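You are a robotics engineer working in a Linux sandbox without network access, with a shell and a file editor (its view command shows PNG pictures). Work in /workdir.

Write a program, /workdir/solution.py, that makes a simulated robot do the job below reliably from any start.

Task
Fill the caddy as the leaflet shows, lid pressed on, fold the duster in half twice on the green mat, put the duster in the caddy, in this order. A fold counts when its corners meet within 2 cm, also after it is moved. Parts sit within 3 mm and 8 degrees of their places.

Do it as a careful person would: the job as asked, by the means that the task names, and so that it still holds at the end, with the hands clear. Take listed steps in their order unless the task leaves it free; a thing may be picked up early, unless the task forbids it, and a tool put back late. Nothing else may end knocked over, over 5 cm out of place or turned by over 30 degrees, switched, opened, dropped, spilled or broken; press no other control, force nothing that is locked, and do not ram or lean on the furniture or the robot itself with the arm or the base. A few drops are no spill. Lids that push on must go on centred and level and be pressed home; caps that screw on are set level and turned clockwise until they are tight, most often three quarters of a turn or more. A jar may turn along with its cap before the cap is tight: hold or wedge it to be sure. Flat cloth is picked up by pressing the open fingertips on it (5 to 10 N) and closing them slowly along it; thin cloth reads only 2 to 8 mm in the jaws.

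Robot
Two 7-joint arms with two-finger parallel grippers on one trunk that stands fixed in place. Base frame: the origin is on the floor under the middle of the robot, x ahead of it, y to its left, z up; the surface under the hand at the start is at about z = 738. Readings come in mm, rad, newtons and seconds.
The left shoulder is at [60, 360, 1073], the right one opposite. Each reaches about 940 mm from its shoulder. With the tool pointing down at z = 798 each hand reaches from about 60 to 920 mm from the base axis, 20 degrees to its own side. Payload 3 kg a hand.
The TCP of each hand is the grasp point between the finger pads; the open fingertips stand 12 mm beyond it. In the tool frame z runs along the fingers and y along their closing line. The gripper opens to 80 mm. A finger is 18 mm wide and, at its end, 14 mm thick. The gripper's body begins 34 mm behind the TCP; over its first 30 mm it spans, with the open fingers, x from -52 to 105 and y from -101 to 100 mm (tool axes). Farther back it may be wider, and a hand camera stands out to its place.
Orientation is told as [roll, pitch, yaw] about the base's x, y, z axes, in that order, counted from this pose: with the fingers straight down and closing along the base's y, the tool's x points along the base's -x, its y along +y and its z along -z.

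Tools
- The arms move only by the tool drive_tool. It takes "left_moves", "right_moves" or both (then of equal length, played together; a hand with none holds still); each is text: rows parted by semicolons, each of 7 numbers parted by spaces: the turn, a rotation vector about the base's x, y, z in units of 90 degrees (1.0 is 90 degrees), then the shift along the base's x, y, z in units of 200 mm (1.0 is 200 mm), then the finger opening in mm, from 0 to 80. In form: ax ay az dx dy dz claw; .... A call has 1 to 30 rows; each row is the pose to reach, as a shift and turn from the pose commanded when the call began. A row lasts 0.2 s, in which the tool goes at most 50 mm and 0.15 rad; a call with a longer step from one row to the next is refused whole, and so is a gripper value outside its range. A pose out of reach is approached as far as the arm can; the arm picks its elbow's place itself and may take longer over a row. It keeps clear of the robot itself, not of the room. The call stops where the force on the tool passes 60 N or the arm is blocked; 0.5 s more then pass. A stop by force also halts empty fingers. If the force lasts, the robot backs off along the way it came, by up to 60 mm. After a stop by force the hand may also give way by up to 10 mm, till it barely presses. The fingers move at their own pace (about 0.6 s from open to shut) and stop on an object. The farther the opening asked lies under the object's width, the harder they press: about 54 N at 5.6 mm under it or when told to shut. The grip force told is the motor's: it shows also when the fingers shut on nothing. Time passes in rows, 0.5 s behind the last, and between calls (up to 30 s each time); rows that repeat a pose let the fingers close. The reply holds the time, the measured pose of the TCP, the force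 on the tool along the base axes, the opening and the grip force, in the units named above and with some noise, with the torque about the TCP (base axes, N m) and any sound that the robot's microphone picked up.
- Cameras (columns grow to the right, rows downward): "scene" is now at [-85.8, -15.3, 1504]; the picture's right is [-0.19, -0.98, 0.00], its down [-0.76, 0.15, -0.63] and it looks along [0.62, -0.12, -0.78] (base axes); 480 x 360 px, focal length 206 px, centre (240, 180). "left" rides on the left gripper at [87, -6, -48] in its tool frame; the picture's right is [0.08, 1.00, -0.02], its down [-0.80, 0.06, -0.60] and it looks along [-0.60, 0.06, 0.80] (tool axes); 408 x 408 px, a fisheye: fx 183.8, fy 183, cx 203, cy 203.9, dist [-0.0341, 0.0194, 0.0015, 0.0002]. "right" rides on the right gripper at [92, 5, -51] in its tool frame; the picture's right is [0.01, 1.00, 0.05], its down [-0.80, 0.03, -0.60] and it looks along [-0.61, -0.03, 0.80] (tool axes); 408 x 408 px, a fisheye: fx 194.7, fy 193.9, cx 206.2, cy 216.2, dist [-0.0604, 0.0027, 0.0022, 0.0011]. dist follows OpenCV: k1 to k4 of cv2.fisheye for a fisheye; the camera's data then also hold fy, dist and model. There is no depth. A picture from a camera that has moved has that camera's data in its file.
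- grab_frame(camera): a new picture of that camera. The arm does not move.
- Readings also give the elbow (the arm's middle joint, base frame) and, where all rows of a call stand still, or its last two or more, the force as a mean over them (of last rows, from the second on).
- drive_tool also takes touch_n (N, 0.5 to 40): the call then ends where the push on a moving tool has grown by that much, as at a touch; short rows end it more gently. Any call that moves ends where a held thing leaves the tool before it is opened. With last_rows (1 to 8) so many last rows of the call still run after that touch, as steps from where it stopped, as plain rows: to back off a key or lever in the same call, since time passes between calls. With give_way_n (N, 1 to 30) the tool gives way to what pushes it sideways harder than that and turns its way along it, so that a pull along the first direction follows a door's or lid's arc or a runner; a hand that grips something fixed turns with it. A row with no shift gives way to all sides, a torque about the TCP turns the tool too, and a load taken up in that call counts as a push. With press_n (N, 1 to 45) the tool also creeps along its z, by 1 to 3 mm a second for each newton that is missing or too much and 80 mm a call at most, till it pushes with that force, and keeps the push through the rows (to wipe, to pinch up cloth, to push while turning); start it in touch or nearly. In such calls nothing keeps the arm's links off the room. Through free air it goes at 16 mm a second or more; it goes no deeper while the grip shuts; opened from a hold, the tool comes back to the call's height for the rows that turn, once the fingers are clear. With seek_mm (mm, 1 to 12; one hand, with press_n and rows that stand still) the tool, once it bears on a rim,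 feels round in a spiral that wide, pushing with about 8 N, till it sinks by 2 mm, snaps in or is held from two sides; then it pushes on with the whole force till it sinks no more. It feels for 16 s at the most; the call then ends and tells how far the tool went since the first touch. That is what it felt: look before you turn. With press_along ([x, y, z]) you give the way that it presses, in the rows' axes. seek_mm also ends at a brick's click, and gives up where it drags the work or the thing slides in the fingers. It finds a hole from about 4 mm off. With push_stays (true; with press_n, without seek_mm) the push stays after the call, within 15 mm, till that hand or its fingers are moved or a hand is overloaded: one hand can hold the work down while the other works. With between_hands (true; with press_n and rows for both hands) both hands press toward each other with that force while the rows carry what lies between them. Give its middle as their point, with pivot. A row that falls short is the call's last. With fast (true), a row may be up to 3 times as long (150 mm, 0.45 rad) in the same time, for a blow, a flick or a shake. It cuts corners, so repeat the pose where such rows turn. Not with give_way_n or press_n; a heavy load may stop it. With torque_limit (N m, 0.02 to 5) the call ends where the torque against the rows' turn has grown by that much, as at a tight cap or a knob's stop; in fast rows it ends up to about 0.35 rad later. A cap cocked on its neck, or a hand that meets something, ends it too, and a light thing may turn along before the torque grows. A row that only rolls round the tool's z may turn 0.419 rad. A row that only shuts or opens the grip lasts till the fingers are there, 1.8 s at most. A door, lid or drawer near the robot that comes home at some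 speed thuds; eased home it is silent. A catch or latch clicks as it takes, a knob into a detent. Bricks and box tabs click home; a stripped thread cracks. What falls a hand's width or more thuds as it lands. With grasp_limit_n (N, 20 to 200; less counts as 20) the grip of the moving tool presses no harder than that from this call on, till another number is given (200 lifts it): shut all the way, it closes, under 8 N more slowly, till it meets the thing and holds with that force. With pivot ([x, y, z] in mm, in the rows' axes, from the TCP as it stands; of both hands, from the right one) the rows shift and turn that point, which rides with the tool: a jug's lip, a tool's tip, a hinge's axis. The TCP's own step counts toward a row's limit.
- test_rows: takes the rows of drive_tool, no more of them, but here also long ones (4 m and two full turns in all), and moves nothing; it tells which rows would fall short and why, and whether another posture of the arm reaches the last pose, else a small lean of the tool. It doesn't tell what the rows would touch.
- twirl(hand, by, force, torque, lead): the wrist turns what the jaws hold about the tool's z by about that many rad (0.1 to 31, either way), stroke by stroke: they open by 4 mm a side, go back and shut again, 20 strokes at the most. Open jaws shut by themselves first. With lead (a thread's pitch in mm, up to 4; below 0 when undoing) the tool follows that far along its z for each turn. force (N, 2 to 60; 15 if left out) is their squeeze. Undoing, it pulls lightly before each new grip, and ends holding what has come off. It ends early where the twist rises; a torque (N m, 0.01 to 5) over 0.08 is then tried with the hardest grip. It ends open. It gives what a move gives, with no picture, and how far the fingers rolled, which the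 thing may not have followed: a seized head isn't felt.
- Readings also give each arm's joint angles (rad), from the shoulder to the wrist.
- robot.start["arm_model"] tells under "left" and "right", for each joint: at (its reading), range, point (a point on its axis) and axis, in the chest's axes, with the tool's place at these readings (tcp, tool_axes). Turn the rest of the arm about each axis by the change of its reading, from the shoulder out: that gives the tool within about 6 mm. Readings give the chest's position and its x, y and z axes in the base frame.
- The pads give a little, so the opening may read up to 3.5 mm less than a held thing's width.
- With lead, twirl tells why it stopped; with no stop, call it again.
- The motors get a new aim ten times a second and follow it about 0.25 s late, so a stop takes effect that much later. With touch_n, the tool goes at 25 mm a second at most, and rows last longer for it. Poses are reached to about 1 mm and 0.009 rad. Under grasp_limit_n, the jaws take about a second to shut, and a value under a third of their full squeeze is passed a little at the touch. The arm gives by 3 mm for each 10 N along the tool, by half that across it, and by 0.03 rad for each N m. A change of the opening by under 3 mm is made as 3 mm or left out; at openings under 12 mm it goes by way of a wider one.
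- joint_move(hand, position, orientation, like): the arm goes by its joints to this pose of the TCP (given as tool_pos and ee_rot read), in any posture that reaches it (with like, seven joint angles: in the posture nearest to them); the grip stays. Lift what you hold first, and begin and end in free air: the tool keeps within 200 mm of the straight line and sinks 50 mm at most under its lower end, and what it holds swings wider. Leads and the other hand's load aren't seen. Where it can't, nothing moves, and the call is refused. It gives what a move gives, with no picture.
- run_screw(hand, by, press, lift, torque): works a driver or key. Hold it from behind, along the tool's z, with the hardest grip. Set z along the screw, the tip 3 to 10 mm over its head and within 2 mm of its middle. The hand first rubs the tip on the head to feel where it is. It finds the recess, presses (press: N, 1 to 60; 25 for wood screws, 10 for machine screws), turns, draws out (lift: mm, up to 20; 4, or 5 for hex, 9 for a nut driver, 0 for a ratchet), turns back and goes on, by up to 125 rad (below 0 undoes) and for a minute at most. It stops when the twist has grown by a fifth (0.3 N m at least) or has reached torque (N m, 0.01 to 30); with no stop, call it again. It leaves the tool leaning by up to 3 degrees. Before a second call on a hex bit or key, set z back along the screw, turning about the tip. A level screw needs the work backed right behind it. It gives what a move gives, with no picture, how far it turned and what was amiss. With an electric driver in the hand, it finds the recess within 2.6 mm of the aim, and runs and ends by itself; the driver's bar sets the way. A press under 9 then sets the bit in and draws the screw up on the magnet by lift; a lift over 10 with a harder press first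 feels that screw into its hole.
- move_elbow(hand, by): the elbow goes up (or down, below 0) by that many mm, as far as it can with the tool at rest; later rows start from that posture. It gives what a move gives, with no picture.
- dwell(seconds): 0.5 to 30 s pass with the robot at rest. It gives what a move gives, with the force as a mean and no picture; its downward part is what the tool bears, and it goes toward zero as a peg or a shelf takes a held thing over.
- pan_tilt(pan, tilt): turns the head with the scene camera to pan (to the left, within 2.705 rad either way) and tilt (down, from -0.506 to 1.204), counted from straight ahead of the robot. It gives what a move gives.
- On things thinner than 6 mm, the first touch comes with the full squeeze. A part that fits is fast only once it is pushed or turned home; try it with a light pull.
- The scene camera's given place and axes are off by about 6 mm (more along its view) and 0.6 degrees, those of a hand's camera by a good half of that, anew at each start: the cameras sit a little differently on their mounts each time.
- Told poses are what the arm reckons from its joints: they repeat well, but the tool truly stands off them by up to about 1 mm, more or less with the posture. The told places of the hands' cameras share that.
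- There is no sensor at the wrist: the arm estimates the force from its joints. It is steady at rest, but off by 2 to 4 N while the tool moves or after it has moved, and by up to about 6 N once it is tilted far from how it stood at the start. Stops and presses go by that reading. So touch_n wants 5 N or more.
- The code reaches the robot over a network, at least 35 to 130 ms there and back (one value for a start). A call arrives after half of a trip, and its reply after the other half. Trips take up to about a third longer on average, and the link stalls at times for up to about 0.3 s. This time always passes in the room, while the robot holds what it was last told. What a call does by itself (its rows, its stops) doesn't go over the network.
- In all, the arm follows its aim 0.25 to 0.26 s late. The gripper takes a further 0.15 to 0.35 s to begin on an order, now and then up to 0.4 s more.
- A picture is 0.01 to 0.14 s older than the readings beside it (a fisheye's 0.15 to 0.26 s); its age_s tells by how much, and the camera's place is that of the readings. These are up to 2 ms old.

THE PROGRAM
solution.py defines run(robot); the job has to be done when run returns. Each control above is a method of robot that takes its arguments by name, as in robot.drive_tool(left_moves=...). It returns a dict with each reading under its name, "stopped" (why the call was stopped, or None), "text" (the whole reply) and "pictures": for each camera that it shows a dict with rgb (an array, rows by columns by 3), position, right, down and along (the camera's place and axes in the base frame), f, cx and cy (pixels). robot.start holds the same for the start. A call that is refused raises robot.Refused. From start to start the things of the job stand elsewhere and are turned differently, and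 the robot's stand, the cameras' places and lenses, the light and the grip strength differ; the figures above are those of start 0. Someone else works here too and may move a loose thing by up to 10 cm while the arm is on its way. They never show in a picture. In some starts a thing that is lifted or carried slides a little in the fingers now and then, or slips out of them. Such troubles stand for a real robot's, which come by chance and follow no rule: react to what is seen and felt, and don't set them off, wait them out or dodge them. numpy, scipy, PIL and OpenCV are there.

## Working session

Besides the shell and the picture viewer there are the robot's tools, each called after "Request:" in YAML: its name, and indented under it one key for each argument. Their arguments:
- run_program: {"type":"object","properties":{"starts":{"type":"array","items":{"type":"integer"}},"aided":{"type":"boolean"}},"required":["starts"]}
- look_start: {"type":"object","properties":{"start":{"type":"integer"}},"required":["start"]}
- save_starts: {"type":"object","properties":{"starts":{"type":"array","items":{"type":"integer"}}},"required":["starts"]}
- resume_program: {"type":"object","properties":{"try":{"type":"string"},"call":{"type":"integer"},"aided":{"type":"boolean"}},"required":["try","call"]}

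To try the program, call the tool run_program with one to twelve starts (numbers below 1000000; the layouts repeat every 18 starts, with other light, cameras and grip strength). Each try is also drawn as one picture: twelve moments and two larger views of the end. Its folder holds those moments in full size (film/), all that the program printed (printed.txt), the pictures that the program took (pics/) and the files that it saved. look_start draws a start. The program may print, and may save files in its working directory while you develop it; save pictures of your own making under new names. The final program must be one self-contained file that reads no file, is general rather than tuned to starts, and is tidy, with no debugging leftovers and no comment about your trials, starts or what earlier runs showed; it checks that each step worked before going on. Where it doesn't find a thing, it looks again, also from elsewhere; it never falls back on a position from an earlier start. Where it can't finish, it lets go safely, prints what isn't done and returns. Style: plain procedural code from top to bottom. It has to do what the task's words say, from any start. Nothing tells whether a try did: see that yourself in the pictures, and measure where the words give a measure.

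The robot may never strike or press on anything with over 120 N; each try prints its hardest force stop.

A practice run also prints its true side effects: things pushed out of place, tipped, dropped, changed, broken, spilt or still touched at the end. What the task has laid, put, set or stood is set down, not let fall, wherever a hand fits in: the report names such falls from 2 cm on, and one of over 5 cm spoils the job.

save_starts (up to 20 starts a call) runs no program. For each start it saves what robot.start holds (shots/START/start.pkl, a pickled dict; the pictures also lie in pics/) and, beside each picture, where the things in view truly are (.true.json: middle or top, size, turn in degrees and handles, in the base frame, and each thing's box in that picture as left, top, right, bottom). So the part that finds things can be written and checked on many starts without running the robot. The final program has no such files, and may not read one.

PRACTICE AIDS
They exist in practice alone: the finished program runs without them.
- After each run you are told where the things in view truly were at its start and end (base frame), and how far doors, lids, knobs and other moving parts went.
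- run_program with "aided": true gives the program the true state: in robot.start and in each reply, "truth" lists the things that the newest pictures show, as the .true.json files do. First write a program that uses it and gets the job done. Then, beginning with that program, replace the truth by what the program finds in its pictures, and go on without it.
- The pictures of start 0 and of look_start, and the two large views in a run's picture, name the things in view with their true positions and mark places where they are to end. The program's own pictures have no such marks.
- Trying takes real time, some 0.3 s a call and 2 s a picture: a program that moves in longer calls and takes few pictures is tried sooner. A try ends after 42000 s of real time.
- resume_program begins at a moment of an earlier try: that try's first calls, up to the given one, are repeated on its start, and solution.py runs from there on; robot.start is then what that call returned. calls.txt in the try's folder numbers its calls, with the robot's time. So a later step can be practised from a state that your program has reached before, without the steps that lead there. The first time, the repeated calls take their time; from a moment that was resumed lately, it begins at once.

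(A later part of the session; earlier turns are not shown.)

View /workdir/runs/002_start1/pics/000_scene.png

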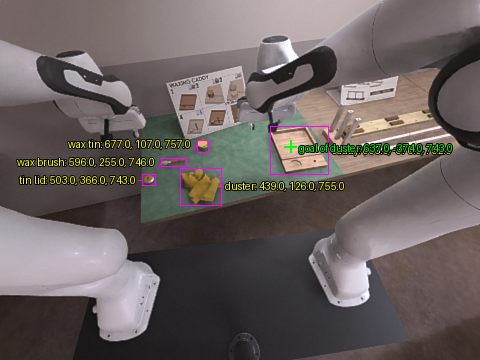

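```bash
cd /workdir && mkdir -p tmp && cat > tmp/sheet.py <<'E'
import pickle, numpy as np, cv2, json
for cam in ['scene','left','right']:
  for part in range(2):
    ims=[]
    for s in range(part*9,part*9+9):
        d=pickle.load(open(f'shots/{s}/start.pkl','rb'))
        im=d['pictures'][cam]['rgb'].copy()
        if cam=='scene':
            im=cv2.resize(im[50:260,90:410],None,fx=2,fy=2,interpolation=cv2.INTER_CUBIC)
        else: im=cv2.resize(im,None,fx=1.4,fy=1.4,interpolation=cv2.INTER_CUBIC)
        cv2.putText(im,str(s),(5,25),0,1,(255,0,0),2)
        ims.append(im)
    sh=np.vstack([np.hstack(ims[i*3:i*3+3]) for i in range(3)])
    cv2.imwrite(f'tmp/sheet_{cam}{part}.png',sh[...,::-1])
for s in range(18):
    th={}
    for cam in ['scene','left','right']:
        for t in json.load(open(f'shots/{s}/pics/000_{cam}.true.json'))['things']:
            th[t['name']+('_top' if 'top' in t else '')]=t
    d=pickle.load(open(f'shots/{s}/start.pkl','rb'))
    print(s, d['left_tool_pos'], d['right_tool_pos'])
    for k,t in th.items():
        print('   ',{a:b for a,b in t.items() if a!='box'})
E
python3 tmp/sheet.py; python3 -c "import cv2,scipy,numpy;print(cv2.__version__,scipy.__version__,numpy.__version__)"; python3 -c "
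import pkgutil;print([m.name for m in pkgutil.iter_modules() if 'site' in str(m.module_finder)])"; which gcc g++ cc clang
```

```text
0 [575.5, 290.0, 1047.3] [493.1, -205.5, 1002.9]
    {'name': 'wax tin', 'centre': [774.0, 75.0, 757.0], 'size': [53.0, 53.0, 39.0], 'yaw': 113.0, 'tilt': 0, 'foot_top_z': [738.0, 777.0]}
    {'name': 'wax brush', 'centre': [653.0, 185.0, 747.0], 'size': [22.0, 22.0, 119.0], 'yaw': 169.0, 'tilt': 88, 'foot_top_z': [731.0, 762.0]}
    {'name': 'tin lid', 'centre': [744.0, 258.0, 743.0], 'size': [54.0, 54.0, 11.0], 'yaw': 63.0, 'tilt': 0, 'foot_top_z': [738.0, 748.0]}
    {'name': 'duster', 'centre': [500.0, 203.0, 754.0], 'corners': [[594.0, 240.0, 753.0], [473.0, 301.0, 738.0], [377.0, 172.0, 740.0], [589.0, 159.0, 752.0]], 'top_z': 796.0, 'own_corners': [[593.0, 241.0, 739.0], [589.0, 159.0, 752.0], [394.0, 193.0, 738.0], [473.0, 301.0, 738.0]], 'lies_open': 0.27}
    {'name': 'green mat', 'top': [699.0, -129.0, 738.0], 'size': [930.0, 690.0], 'yaw': -92.0}
    {'name': 'caddy', 'top': [583.0, -429.0, 743.0], 'size': [191.0, 191.0], 'yaw': -85.0}
    {'name': 'caddy', 'centre': [548.0, -432.0, 752.0], 'size': [210.0, 280.0, 29.0], 'yaw': -85.0, 'tilt': 0, 'foot_top_z': [738.0, 767.0]}
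    {'name': 'waxing caddy leaflet', 'centre': [848.0, -241.0, 865.0], 'size': [403.0, 185.0, 255.0], 'yaw': -85.0, 'tilt': 0, 'foot_top_z': [738.0, 992.0]}
1 [535.8, 374.2, 988.5] [496.2, -162.9, 1009.8]
    {'name': 'wax tin', 'centre': [677.0, 107.0, 757.0], 'size': [52.0, 52.0, 39.0], 'yaw': 119.0, 'tilt': 0, 'foot_top_z': [737.0, 776.0]}
    {'name': 'wax brush', 'centre': [596.0, 255.0, 746.0], 'size': [22.0, 22.0, 118.0], 'yaw': 179.0, 'tilt': 88, 'foot_top_z': [730.0, 762.0]}
    {'name': 'tin lid', 'centre': [503.0, 366.0, 743.0], 'size': [54.0, 54.0, 11.0], 'yaw': -170.0, 'tilt': 0, 'foot_top_z': [737.0, 748.0]}
    {'name': 'duster', 'centre': [439.0, 126.0, 755.0], 'corners': [[534.0, 129.0, 741.0], [483.0, 210.0, 765.0], [339.0, 143.0, 742.0], [422.0, 30.0, 738.0]], 'top_z': 792.0, 'own_corners': [[479.0, 187.0, 738.0], [534.0, 129.0, 741.0], [382.0, 115.0, 738.0], [344.0, 155.0, 738.0]], 'lies_open': 0.24}
    {'name': 'green mat', 'top': [699.0, -45.0, 737.0], 'size': [930.0, 690.0], 'yaw': -82.0}
    {'name': 'caddy', 'top': [637.0, -374.0, 743.0], 'size': [190.0, 190.0], 'yaw': -86.0}
    {'name': 'caddy', 'centre': [603.0, -376.0, 752.0], 'size': [209.0, 279.0, 29.0], 'yaw': -86.0, 'tilt': 0, 'foot_top_z': [737.0, 766.0]}
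2 [493.5, 314.6, 1080.8] [589.0, -148.4, 1028.7]
    {'name': 'wax tin', 'centre': [842.0, 411.0, 758.0], 'size': [52.0, 52.0, 39.0], 'yaw': -158.0, 'tilt': 0, 'foot_top_z': [738.0, 777.0]}
    {'name': 'wax brush', 'centre': [590.0, 329.0, 747.0], 'size': [22.0, 22.0, 117.0], 'yaw': -174.0, 'tilt': 88, 'foot_top_z': [732.0, 763.0]}
    {'name': 'tin lid', 'centre': [625.0, 64.0, 744.0], 'size': [54.0, 54.0, 11.0], 'yaw': 73.0, 'tilt': 0, 'foot_top_z': [738.0, 749.0]}
    {'name': 'duster', 'centre': [459.0, 223.0, 757.0], 'corners': [[539.0, 245.0, 751.0], [517.0, 317.0, 741.0], [349.0, 249.0, 739.0], [453.0, 130.0, 762.0]], 'top_z': 794.0, 'own_corners': [[517.0, 317.0, 741.0], [543.0, 257.0, 745.0], [449.0, 238.0, 789.0], [349.0, 249.0, 739.0]], 'lies_open': 0.22}
    {'name': 'green mat', 'top': [725.0, 42.0, 738.0], 'size': [930.0, 690.0], 'yaw': -75.0}
    {'name': 'caddy', 'top': [698.0, -294.0, 744.0], 'size': [189.0, 189.0], 'yaw': -78.0}
    {'name': 'caddy', 'centre': [664.0, -301.0, 753.0], 'size': [208.0, 277.0, 29.0], 'yaw': -78.0, 'tilt': 0, 'foot_top_z': [738.0, 767.0]}
    {'name': 'ladder rung', 'centre': [773.0, -498.0, 842.0], 'size': [23.0, 15.0, 196.0], 'yaw': -75.0, 'tilt': 0, 'foot_top_z': [744.0, 940.0]}
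3 [497.7, 188.0, 1006.3] [601.8, -302.9, 1015.8]
    {'name': 'wax tin', 'centre': [849.0, 59.0, 763.0], 'size': [58.0, 58.0, 43.0], 'yaw': 62.0, 'tilt': 0, 'foot_top_z': [742.0, 785.0]}
    {'name': 'wax brush', 'centre': [763.0, 132.0, 752.0], 'size': [24.0, 24.0, 131.0], 'yaw': 160.0, 'tilt': 88, 'foot_top_z': [734.0, 769.0]}
    {'name': 'tin lid', 'centre': [697.0, -116.0, 748.0], 'size': [60.0, 60.0, 12.0], 'yaw': 44.0, 'tilt': 0, 'foot_top_z': [742.0, 754.0]}
    {'name': 'duster', 'centre': [610.0, 118.0, 758.0], 'corners': [[712.0, 151.0, 743.0], [575.0, 209.0, 743.0], [494.0, 57.0, 743.0], [697.0, 80.0, 765.0]], 'top_z': 797.0, 'own_corners': [[712.0, 151.0, 743.0], [697.0, 80.0, 765.0], [496.0, 85.0, 743.0], [575.0, 209.0, 743.0]], 'lies_open': 0.26}
    {'name': 'green mat', 'top': [758.0, -185.0, 742.0], 'size': [930.0, 690.0], 'yaw': -101.0}
    {'name': 'caddy', 'top': [640.0, -460.0, 748.0], 'size': [210.0, 210.0], 'yaw': -103.0}
    {'name': 'caddy', 'centre': [603.0, -451.0, 758.0], 'size': [232.0, 309.0, 32.0], 'yaw': -103.0, 'tilt': 0, 'foot_top_z': [742.0, 774.0]}
    {'name': 'waxing caddy leaflet', 'centre': [939.0, -279.0, 884.0], 'size': [450.0, 206.0, 284.0], 'yaw': -98.0, 'tilt': 0, 'foot_top_z': [742.0, 1026.0]}
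    {'name': 'ladder rung', 'centre': [504.0, -706.0, 847.0], 'size': [23.0, 15.0, 199.0], 'yaw': -72.0, 'tilt': 0, 'foot_top_z': [748.0, 946.0]}
4 [409.7, 31.1, 1077.5] [423.0, -382.1, 1010.6]
    {'name': 'wax tin', 'centre': [678.0, -187.0, 757.0], 'size': [57.0, 57.0, 42.0], 'yaw': 179.0, 'tilt': 0, 'foot_top_z': [736.0, 778.0]}
    {'name': 'wax brush', 'centre': [609.0, 47.0, 746.0], 'size': [23.0, 23.0, 128.0], 'yaw': 157.0, 'tilt': 88, 'foot_top_z': [729.0, 763.0]}
    {'name': 'tin lid', 'centre': [693.0, -3.0, 742.0], 'size': [58.0, 58.0, 12.0], 'yaw': -31.0, 'tilt': 0, 'foot_top_z': [736.0, 748.0]}
    {'name': 'duster', 'centre': [422.0, -33.0, 752.0], 'corners': [[527.0, -35.0, 750.0], [479.0, 37.0, 749.0], [321.0, -61.0, 751.0], [380.0, -118.0, 745.0]], 'top_z': 789.0, 'own_corners': [[473.0, 18.0, 737.0], [527.0, -35.0, 750.0], [360.0, -32.0, 737.0], [348.0, 37.0, 737.0]], 'lies_open': 0.25}
    {'name': 'green mat', 'top': [592.0, -269.0, 736.0], 'size': [930.0, 690.0], 'yaw': -104.0}
    {'name': 'caddy', 'top': [427.0, -528.0, 742.0], 'size': [205.0, 205.0], 'yaw': -84.0}
    {'name': 'caddy', 'centre': [389.0, -532.0, 752.0], 'size': [226.0, 301.0, 31.0], 'yaw': -84.0, 'tilt': 0, 'foot_top_z': [736.0, 767.0]}
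    {'name': 'ladder rung', 'centre': [265.0, -740.0, 836.0], 'size': [22.0, 14.0, 189.0], 'yaw': -104.0, 'tilt': 0, 'foot_top_z': [742.0, 930.0]}
    {'name': 'waxing caddy leaflet', 'centre': [817.0, -337.0, 863.0], 'size': [402.0, 184.0, 254.0], 'yaw': -104.0, 'tilt': 0, 'foot_top_z': [736.0, 990.0]}
5 [522.6, 240.5, 975.3] [520.7, -220.7, 1037.9]
    {'name': 'wax tin', 'centre': [673.0, 106.0, 755.0], 'size': [56.0, 56.0, 42.0], 'yaw': 174.0, 'tilt': 0, 'foot_top_z': [734.0, 775.0]}
    {'name': 'wax brush', 'centre': [559.0, 245.0, 743.0], 'size': [23.0, 23.0, 127.0], 'yaw': -154.0, 'tilt': 88, 'foot_top_z': [727.0, 760.0]}
    {'name': 'tin lid', 'centre': [783.0, 326.0, 740.0], 'size': [58.0, 58.0, 11.0], 'yaw': 39.0, 'tilt': 0, 'foot_top_z': [734.0, 745.0]}
    {'name': 'duster', 'centre': [474.0, 113.0, 750.0], 'corners': [[538.0, 211.0, 735.0], [387.0, 166.0, 735.0], [414.0, 9.0, 747.0], [567.0, 152.0, 756.0]], 'top_z': 792.0, 'own_corners': [[538.0, 211.0, 735.0], [567.0, 152.0, 756.0], [413.0, 39.0, 735.0], [387.0, 166.0, 735.0]], 'lies_open': 0.26}
    {'name': 'green mat', 'top': [782.0, 21.0, 734.0], 'size': [930.0, 690.0], 'yaw': -56.0}
    {'name': 'caddy', 'top': [898.0, -287.0, 740.0], 'size': [203.0, 203.0], 'yaw': -54.0}
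6 [569.1, 291.1, 1007.3] [518.6, -183.2, 991.0]
    {'name': 'wax tin', 'centre': [706.0, 62.0, 757.0], 'size': [54.0, 54.0, 40.0], 'yaw': -147.0, 'tilt': 0, 'foot_top_z': [736.0, 777.0]}
    {'name': 'wax brush', 'centre': [740.0, 178.0, 746.0], 'size': [22.0, 22.0, 122.0], 'yaw': 3.0, 'tilt': 88, 'foot_top_z': [730.0, 762.0]}
    {'name': 'tin lid', 'centre': [887.0, 116.0, 742.0], 'size': [56.0, 56.0, 11.0], 'yaw': -8.0, 'tilt': 0, 'foot_top_z': [736.0, 748.0]}
    {'name': 'duster', 'centre': [587.0, 98.0, 753.0], 'corners': [[696.0, 129.0, 750.0], [506.0, 218.0, 739.0], [474.0, 121.0, 740.0], [682.0, 22.0, 745.0]], 'top_z': 783.0, 'own_corners': [[691.0, 126.0, 737.0], [692.0, 27.0, 737.0], [520.0, 129.0, 760.0], [506.0, 218.0, 739.0]], 'lies_open': 0.31}
    {'name': 'green mat', 'top': [771.0, -138.0, 736.0], 'size': [930.0, 690.0], 'yaw': -96.0}
    {'name': 'caddy', 'top': [646.0, -425.0, 743.0], 'size': [196.0, 196.0], 'yaw': -79.0}
    {'name': 'caddy', 'centre': [611.0, -432.0, 752.0], 'size': [216.0, 288.0, 30.0], 'yaw': -79.0, 'tilt': 0, 'foot_top_z': [736.0, 767.0]}
    {'name': 'waxing caddy leaflet', 'centre': [921.0, -266.0, 868.0], 'size': [415.0, 190.0, 262.0], 'yaw': -94.0, 'tilt': 0, 'foot_top_z': [736.0, 999.0]}
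7 [489.4, 329.3, 1059.7] [610.3, -133.0, 1041.9]
    {'name': 'wax tin', 'centre': [528.0, 79.0, 754.0], 'size': [53.0, 53.0, 39.0], 'yaw': 141.0, 'tilt': 0, 'foot_top_z': [735.0, 774.0]}
    {'name': 'wax brush', 'centre': [574.0, 293.0, 744.0], 'size': [22.0, 22.0, 120.0], 'yaw': 172.0, 'tilt': 88, 'foot_top_z': [728.0, 760.0]}
    {'name': 'tin lid', 'centre': [811.0, 321.0, 740.0], 'size': [55.0, 55.0, 11.0], 'yaw': 24.0, 'tilt': 0, 'foot_top_z': [735.0, 745.0]}
    {'name': 'duster', 'centre': [414.0, 208.0, 752.0], 'corners': [[508.0, 205.0, 748.0], [374.0, 290.0, 736.0], [328.0, 196.0, 753.0], [373.0, 123.0, 749.0]], 'top_z': 786.0, 'own_corners': [[457.0, 262.0, 736.0], [508.0, 205.0, 748.0], [330.0, 180.0, 736.0], [374.0, 290.0, 736.0]], 'lies_open': 0.22}
    {'name': 'green mat', 'top': [635.0, -18.0, 735.0], 'size': [930.0, 690.0], 'yaw': -89.0}
    {'name': 'caddy', 'top': [571.0, -303.0, 741.0], 'size': [192.0, 192.0], 'yaw': -83.0}
    {'name': 'waxing caddy leaflet', 'centre': [806.0, -32.0, 860.0], 'size': [396.0, 181.0, 250.0], 'yaw': -94.0, 'tilt': 0, 'foot_top_z': [735.0, 985.0]}
    {'name': 'caddy', 'centre': [536.0, -307.0, 749.0], 'size': [212.0, 283.0, 29.0], 'yaw': -83.0, 'tilt': 0, 'foot_top_z': [735.0, 764.0]}
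8 [538.8, 350.3, 1022.6] [626.3, -134.0, 1013.8]
    {'name': 'wax tin', 'centre': [735.0, 284.0, 755.0], 'size': [54.0, 54.0, 40.0], 'yaw': 65.0, 'tilt': 0, 'foot_top_z': [735.0, 775.0]}
    {'name': 'wax brush', 'centre': [624.0, 268.0, 745.0], 'size': [22.0, 22.0, 121.0], 'yaw': 8.0, 'tilt': 88, 'foot_top_z': [729.0, 761.0]}
    {'name': 'tin lid', 'centre': [856.0, 321.0, 741.0], 'size': [55.0, 55.0, 11.0], 'yaw': 71.0, 'tilt': 0, 'foot_top_z': [735.0, 746.0]}
    {'name': 'duster', 'centre': [484.0, 256.0, 754.0], 'corners': [[579.0, 222.0, 747.0], [571.0, 301.0, 760.0], [437.0, 340.0, 737.0], [406.0, 182.0, 736.0]], 'top_z': 794.0, 'own_corners': [[562.0, 300.0, 736.0], [579.0, 222.0, 747.0], [412.0, 253.0, 737.0], [437.0, 340.0, 737.0]], 'lies_open': 0.23}
    {'name': 'green mat', 'top': [684.0, -43.0, 735.0], 'size': [930.0, 690.0], 'yaw': -90.0}
    {'name': 'caddy', 'top': [596.0, -329.0, 741.0], 'size': [195.0, 195.0], 'yaw': -98.0}
    {'name': 'caddy', 'centre': [560.0, -324.0, 750.0], 'size': [215.0, 287.0, 30.0], 'yaw': -98.0, 'tilt': 0, 'foot_top_z': [735.0, 765.0]}
    {'name': 'waxing caddy leaflet', 'centre': [902.0, -58.0, 858.0], 'size': [388.0, 178.0, 245.0], 'yaw': -89.0, 'tilt': 0, 'foot_top_z': [735.0, 981.0]}
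9 [416.5, 307.6, 1064.0] [480.5, -69.5, 1037.7]
    {'name': 'wax tin', 'centre': [799.0, 218.0, 771.0], 'size': [51.0, 51.0, 38.0], 'yaw': 64.0, 'tilt': 0, 'foot_top_z': [752.0, 790.0]}
    {'name': 'wax brush', 'centre': [712.0, 328.0, 761.0], 'size': [21.0, 21.0, 115.0], 'yaw': 12.0, 'tilt': 88, 'foot_top_z': [745.0, 776.0]}
    {'name': 'tin lid', 'centre': [919.0, 406.0, 757.0], 'size': [52.0, 52.0, 10.0], 'yaw': 69.0, 'tilt': 0, 'foot_top_z': [752.0, 762.0]}
    {'name': 'duster', 'centre': [577.0, 325.0, 770.0], 'corners': [[665.0, 381.0, 767.0], [541.0, 417.0, 753.0], [508.0, 248.0, 754.0], [667.0, 296.0, 763.0]], 'top_z': 818.0, 'own_corners': [[663.0, 383.0, 753.0], [667.0, 296.0, 763.0], [507.0, 305.0, 753.0], [541.0, 417.0, 753.0]], 'lies_open': 0.24}
    {'name': 'green mat', 'top': [793.0, 21.0, 752.0], 'size': [930.0, 690.0], 'yaw': -86.0}
    {'name': 'caddy', 'top': [739.0, -258.0, 758.0], 'size': [185.0, 185.0], 'yaw': -78.0}
    {'name': 'caddy', 'centre': [706.0, -266.0, 766.0], 'size': [203.0, 271.0, 28.0], 'yaw': -78.0, 'tilt': 0, 'foot_top_z': [752.0, 780.0]}
10 [331.0, 680.4, 1050.1] [603.7, -142.9, 1061.7]
    {'name': 'wax tin', 'centre': [825.0, 336.0, 772.0], 'size': [57.0, 57.0, 42.0], 'yaw': -36.0, 'tilt': 0, 'foot_top_z': [751.0, 793.0]}
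    {'name': 'wax brush', 'centre': [622.0, 233.0, 760.0], 'size': [24.0, 24.0, 128.0], 'yaw': 173.0, 'tilt': 88, 'foot_top_z': [743.0, 777.0]}
    {'name': 'tin lid', 'centre': [799.0, 178.0, 756.0], 'size': [58.0, 58.0, 12.0], 'yaw': -146.0, 'tilt': 0, 'foot_top_z': [751.0, 762.0]}
    {'name': 'duster', 'centre': [461.0, 161.0, 769.0], 'corners': [[550.0, 148.0, 762.0], [517.0, 231.0, 766.0], [389.0, 234.0, 751.0], [423.0, 69.0, 761.0]], 'top_z': 820.0, 'own_corners': [[516.0, 231.0, 751.0], [550.0, 148.0, 762.0], [403.0, 149.0, 751.0], [389.0, 234.0, 751.0]], 'lies_open': 0.21}
    {'name': 'green mat', 'top': [692.0, -76.0, 751.0], 'size': [930.0, 690.0], 'yaw': -88.0}
    {'name': 'caddy', 'top': [613.0, -346.0, 757.0], 'size': [206.0, 206.0], 'yaw': -72.0}
    {'name': 'caddy', 'centre': [577.0, -358.0, 766.0], 'size': [227.0, 303.0, 32.0], 'yaw': -72.0, 'tilt': 0, 'foot_top_z': [751.0, 782.0]}
    {'name': 'waxing caddy leaflet', 'centre': [915.0, -121.0, 875.0], 'size': [393.0, 180.0, 248.0], 'yaw': -88.0, 'tilt': 0, 'foot_top_z': [751.0, 999.0]}
11 [511.8, 193.7, 1084.8] [508.2, -279.5, 1043.3]
    {'name': 'wax tin', 'centre': [807.0, 125.0, 764.0], 'size': [52.0, 52.0, 39.0], 'yaw': 43.0, 'tilt': 0, 'foot_top_z': [744.0, 783.0]}
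    {'name': 'wax brush', 'centre': [637.0, 148.0, 753.0], 'size': [22.0, 22.0, 118.0], 'yaw': -3.0, 'tilt': 88, 'foot_top_z': [738.0, 769.0]}
    {'name': 'tin lid', 'centre': [572.0, -24.0, 750.0], 'size': [54.0, 54.0, 11.0], 'yaw': 38.0, 'tilt': 0, 'foot_top_z': [745.0, 755.0]}
    {'name': 'duster', 'centre': [484.0, 120.0, 760.0], 'corners': [[601.0, 131.0, 745.0], [454.0, 218.0, 745.0], [364.0, 85.0, 754.0], [566.0, 69.0, 758.0]], 'top_z': 802.0, 'own_corners': [[601.0, 131.0, 745.0], [566.0, 69.0, 758.0], [379.0, 120.0, 745.0], [454.0, 218.0, 745.0]], 'lies_open': 0.26}
    {'name': 'green mat', 'top': [633.0, -169.0, 744.0], 'size': [930.0, 690.0], 'yaw': -102.0}
    {'name': 'caddy', 'top': [486.0, -431.0, 750.0], 'size': [189.0, 189.0], 'yaw': -108.0}
    {'name': 'caddy', 'centre': [453.0, -420.0, 759.0], 'size': [208.0, 278.0, 29.0], 'yaw': -108.0, 'tilt': 0, 'foot_top_z': [744.0, 773.0]}
    {'name': 'waxing caddy leaflet', 'centre': [795.0, -324.0, 878.0], 'size': [421.0, 193.0, 266.0], 'yaw': -101.0, 'tilt': 0, 'foot_top_z': [744.0, 1011.0]}
    {'name': 'ladder rung', 'centre': [375.0, -662.0, 857.0], 'size': [24.0, 16.0, 212.0], 'yaw': -102.0, 'tilt': 0, 'foot_top_z': [751.0, 963.0]}
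12 [517.0, 280.7, 1020.9] [515.0, -106.2, 1086.7]
    {'name': 'wax tin', 'centre': [888.0, 204.0, 760.0], 'size': [53.0, 53.0, 39.0], 'yaw': 60.0, 'tilt': 0, 'foot_top_z': [741.0, 780.0]}
    {'name': 'wax brush', 'centre': [621.0, 274.0, 750.0], 'size': [22.0, 22.0, 119.0], 'yaw': 11.0, 'tilt': 88, 'foot_top_z': [734.0, 765.0]}
    {'name': 'tin lid', 'centre': [775.0, 309.0, 746.0], 'size': [54.0, 54.0, 11.0], 'yaw': 46.0, 'tilt': 0, 'foot_top_z': [741.0, 751.0]}
    {'name': 'duster', 'centre': [476.0, 214.0, 761.0], 'corners': [[576.0, 223.0, 747.0], [521.0, 299.0, 745.0], [386.0, 183.0, 779.0], [469.0, 131.0, 761.0]], 'top_z': 798.0, 'own_corners': [[521.0, 299.0, 745.0], [576.0, 223.0, 747.0], [407.0, 204.0, 741.0], [427.0, 289.0, 741.0]], 'lies_open': 0.23}
    {'name': 'green mat', 'top': [694.0, -35.0, 741.0], 'size': [930.0, 690.0], 'yaw': -88.0}
    {'name': 'caddy', 'top': [596.0, -336.0, 746.0], 'size': [191.0, 191.0], 'yaw': -93.0}
    {'name': 'caddy', 'centre': [560.0, -334.0, 755.0], 'size': [211.0, 281.0, 29.0], 'yaw': -93.0, 'tilt': 0, 'foot_top_z': [741.0, 770.0]}
    {'name': 'waxing caddy leaflet', 'centre': [856.0, -145.0, 869.0], 'size': [407.0, 187.0, 257.0], 'yaw': -95.0, 'tilt': 0, 'foot_top_z': [741.0, 998.0]}
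13 [615.7, 256.9, 992.6] [453.2, -241.6, 1003.7]
    {'name': 'wax tin', 'centre': [543.0, -93.0, 765.0], 'size': [52.0, 52.0, 39.0], 'yaw': -13.0, 'tilt': 0, 'foot_top_z': [745.0, 784.0]}
    {'name': 'wax brush', 'centre': [731.0, 134.0, 754.0], 'size': [22.0, 22.0, 118.0], 'yaw': 161.0, 'tilt': 88, 'foot_top_z': [739.0, 770.0]}
    {'name': 'tin lid', 'centre': [926.0, 189.0, 751.0], 'size': [54.0, 54.0, 11.0], 'yaw': -145.0, 'tilt': 0, 'foot_top_z': [745.0, 756.0]}
    {'name': 'duster', 'centre': [568.0, 167.0, 764.0], 'corners': [[651.0, 135.0, 749.0], [555.0, 267.0, 746.0], [501.0, 222.0, 755.0], [530.0, 84.0, 760.0]], 'top_z': 809.0, 'own_corners': [[636.0, 223.0, 746.0], [651.0, 135.0, 749.0], [543.0, 186.0, 793.0], [555.0, 267.0, 746.0]], 'lies_open': 0.21}
    {'name': 'green mat', 'top': [733.0, -182.0, 745.0], 'size': [930.0, 690.0], 'yaw': -100.0}
    {'name': 'caddy', 'top': [588.0, -450.0, 751.0], 'size': [190.0, 190.0], 'yaw': -93.0}
    {'name': 'caddy', 'centre': [553.0, -448.0, 760.0], 'size': [209.0, 278.0, 29.0], 'yaw': -93.0, 'tilt': 0, 'foot_top_z': [745.0, 774.0]}
14 [634.6, 265.3, 993.3] [475.3, -233.1, 1060.4]
    {'name': 'wax tin', 'centre': [853.0, 136.0, 765.0], 'size': [51.0, 51.0, 38.0], 'yaw': -134.0, 'tilt': 0, 'foot_top_z': [746.0, 784.0]}
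    {'name': 'wax brush', 'centre': [661.0, 111.0, 755.0], 'size': [21.0, 21.0, 116.0], 'yaw': -1.0, 'tilt': 88, 'foot_top_z': [739.0, 770.0]}
    {'name': 'tin lid', 'centre': [748.0, 190.0, 751.0], 'size': [53.0, 53.0, 10.0], 'yaw': 10.0, 'tilt': 0, 'foot_top_z': [746.0, 756.0]}
    {'name': 'duster', 'centre': [523.0, 129.0, 766.0], 'corners': [[607.0, 85.0, 757.0], [612.0, 175.0, 747.0], [485.0, 208.0, 747.0], [455.0, 60.0, 755.0]], 'top_z': 821.0, 'own_corners': [[612.0, 175.0, 747.0], [607.0, 85.0, 757.0], [452.0, 141.0, 747.0], [495.0, 217.0, 747.0]], 'lies_open': 0.21}
    {'name': 'green mat', 'top': [669.0, -206.0, 746.0], 'size': [930.0, 690.0], 'yaw': -100.0}
    {'name': 'caddy', 'top': [514.0, -472.0, 752.0], 'size': [187.0, 187.0], 'yaw': -96.0}
    {'name': 'caddy', 'centre': [480.0, -468.0, 760.0], 'size': [206.0, 275.0, 29.0], 'yaw': -96.0, 'tilt': 0, 'foot_top_z': [746.0, 774.0]}
    {'name': 'waxing caddy leaflet', 'centre': [809.0, -162.0, 881.0], 'size': [429.0, 197.0, 271.0], 'yaw': -92.0, 'tilt': 0, 'foot_top_z': [746.0, 1017.0]}
15 [578.3, 277.0, 993.6] [539.7, -152.4, 1005.1]
    {'name': 'wax tin', 'centre': [682.0, 60.0, 761.0], 'size': [54.0, 54.0, 40.0], 'yaw': 41.0, 'tilt': 0, 'foot_top_z': [741.0, 781.0]}
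    {'name': 'wax brush', 'centre': [565.0, 227.0, 750.0], 'size': [23.0, 23.0, 123.0], 'yaw': -157.0, 'tilt': 88, 'foot_top_z': [734.0, 766.0]}
    {'name': 'tin lid', 'centre': [772.0, 384.0, 746.0], 'size': [56.0, 56.0, 11.0], 'yaw': -57.0, 'tilt': 0, 'foot_top_z': [741.0, 752.0]}
    {'name': 'duster', 'centre': [459.0, 109.0, 756.0], 'corners': [[519.0, 201.0, 751.0], [348.0, 111.0, 742.0], [389.0, 28.0, 752.0], [549.0, 133.0, 751.0]], 'top_z': 796.0, 'own_corners': [[508.0, 204.0, 742.0], [549.0, 133.0, 751.0], [396.0, 77.0, 742.0], [348.0, 111.0, 742.0]], 'lies_open': 0.25}
    {'name': 'green mat', 'top': [781.0, -5.0, 741.0], 'size': [930.0, 690.0], 'yaw': -58.0}
    {'name': 'caddy', 'top': [856.0, -287.0, 747.0], 'size': [197.0, 197.0], 'yaw': -41.0}
    {'name': 'caddy', 'centre': [832.0, -314.0, 756.0], 'size': [217.0, 290.0, 30.0], 'yaw': -41.0, 'tilt': 0, 'foot_top_z': [741.0, 771.0]}
16 [604.7, 269.4, 1039.5] [548.0, -223.1, 998.1]
    {'name': 'wax tin', 'centre': [648.0, -63.0, 757.0], 'size': [57.0, 57.0, 42.0], 'yaw': 142.0, 'tilt': 0, 'foot_top_z': [736.0, 778.0]}
    {'name': 'wax brush', 'centre': [678.0, 169.0, 746.0], 'size': [23.0, 23.0, 128.0], 'yaw': 164.0, 'tilt': 88, 'foot_top_z': [729.0, 762.0]}
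    {'name': 'tin lid', 'centre': [698.0, 20.0, 742.0], 'size': [58.0, 58.0, 12.0], 'yaw': 146.0, 'tilt': 0, 'foot_top_z': [736.0, 747.0]}
    {'name': 'duster', 'centre': [543.0, 117.0, 754.0], 'corners': [[638.0, 95.0, 751.0], [520.0, 213.0, 737.0], [455.0, 122.0, 768.0], [476.0, 31.0, 737.0]], 'top_z': 792.0, 'own_corners': [[642.0, 167.0, 738.0], [638.0, 95.0, 751.0], [471.0, 103.0, 737.0], [520.0, 213.0, 737.0]], 'lies_open': 0.24}
    {'name': 'green mat', 'top': [698.0, -147.0, 736.0], 'size': [930.0, 690.0], 'yaw': -97.0}
    {'name': 'caddy', 'top': [574.0, -455.0, 742.0], 'size': [205.0, 205.0], 'yaw': -106.0}
    {'name': 'caddy', 'centre': [538.0, -444.0, 752.0], 'size': [226.0, 302.0, 31.0], 'yaw': -106.0, 'tilt': 0, 'foot_top_z': [736.0, 767.0]}
    {'name': 'waxing caddy leaflet', 'centre': [910.0, -160.0, 861.0], 'size': [395.0, 181.0, 249.0], 'yaw': -97.0, 'tilt': 0, 'foot_top_z': [736.0, 985.0]}
17 [448.1, 282.8, 1079.0] [653.7, -117.0, 1014.7]
    {'name': 'wax tin', 'centre': [659.0, 151.0, 763.0], 'size': [51.0, 51.0, 38.0], 'yaw': -3.0, 'tilt': 0, 'foot_top_z': [744.0, 782.0]}
    {'name': 'wax brush', 'centre': [672.0, 280.0, 753.0], 'size': [21.0, 21.0, 115.0], 'yaw': 13.0, 'tilt': 88, 'foot_top_z': [738.0, 768.0]}
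    {'name': 'tin lid', 'centre': [737.0, 314.0, 749.0], 'size': [52.0, 52.0, 10.0], 'yaw': -15.0, 'tilt': 0, 'foot_top_z': [744.0, 755.0]}
    {'name': 'duster', 'centre': [529.0, 208.0, 762.0], 'corners': [[627.0, 206.0, 759.0], [587.0, 278.0, 770.0], [445.0, 239.0, 756.0], [432.0, 140.0, 748.0]], 'top_z': 805.0, 'own_corners': [[579.0, 246.0, 745.0], [627.0, 206.0, 759.0], [450.0, 179.0, 745.0], [446.0, 217.0, 745.0]], 'lies_open': 0.24}
    {'name': 'green mat', 'top': [760.0, -25.0, 744.0], 'size': [930.0, 690.0], 'yaw': -85.0}
    {'name': 'caddy', 'top': [681.0, -349.0, 750.0], 'size': [185.0, 185.0], 'yaw': -101.0}
    {'name': 'caddy', 'centre': [647.0, -343.0, 758.0], 'size': [204.0, 271.0, 28.0], 'yaw': -101.0, 'tilt': 0, 'foot_top_z': [744.0, 773.0]}
    {'name': 'waxing caddy leaflet', 'centre': [960.0, 8.0, 880.0], 'size': [431.0, 198.0, 272.0], 'yaw': -87.0, 'tilt': 0, 'foot_top_z': [744.0, 1016.0]}
4.12.0 1.16.1 2.3.5
['OpenGL', 'PIL', 'absl', 'etils', 'fsspec', 'glfw', 'importlib_resources', 'mujoco', 'numpy', 'scipy', 'typing_extensions', 'zipp']which: no gcc in (/usr/local/sbin:/usr/local/bin:/usr/sbin:/usr/bin:/sbin:/bin)
which: no g++ in (/usr/local/sbin:/usr/local/bin:/usr/sbin:/usr/bin:/sbin:/bin)
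which: no cc in (/usr/local/sbin:/usr/local/bin:/usr/sbin:/usr/bin:/sbin:/bin)
which: no clang in (/usr/local/sbin:/usr/local/bin:/usr/sbin:/usr/bin:/sbin:/bin)
```

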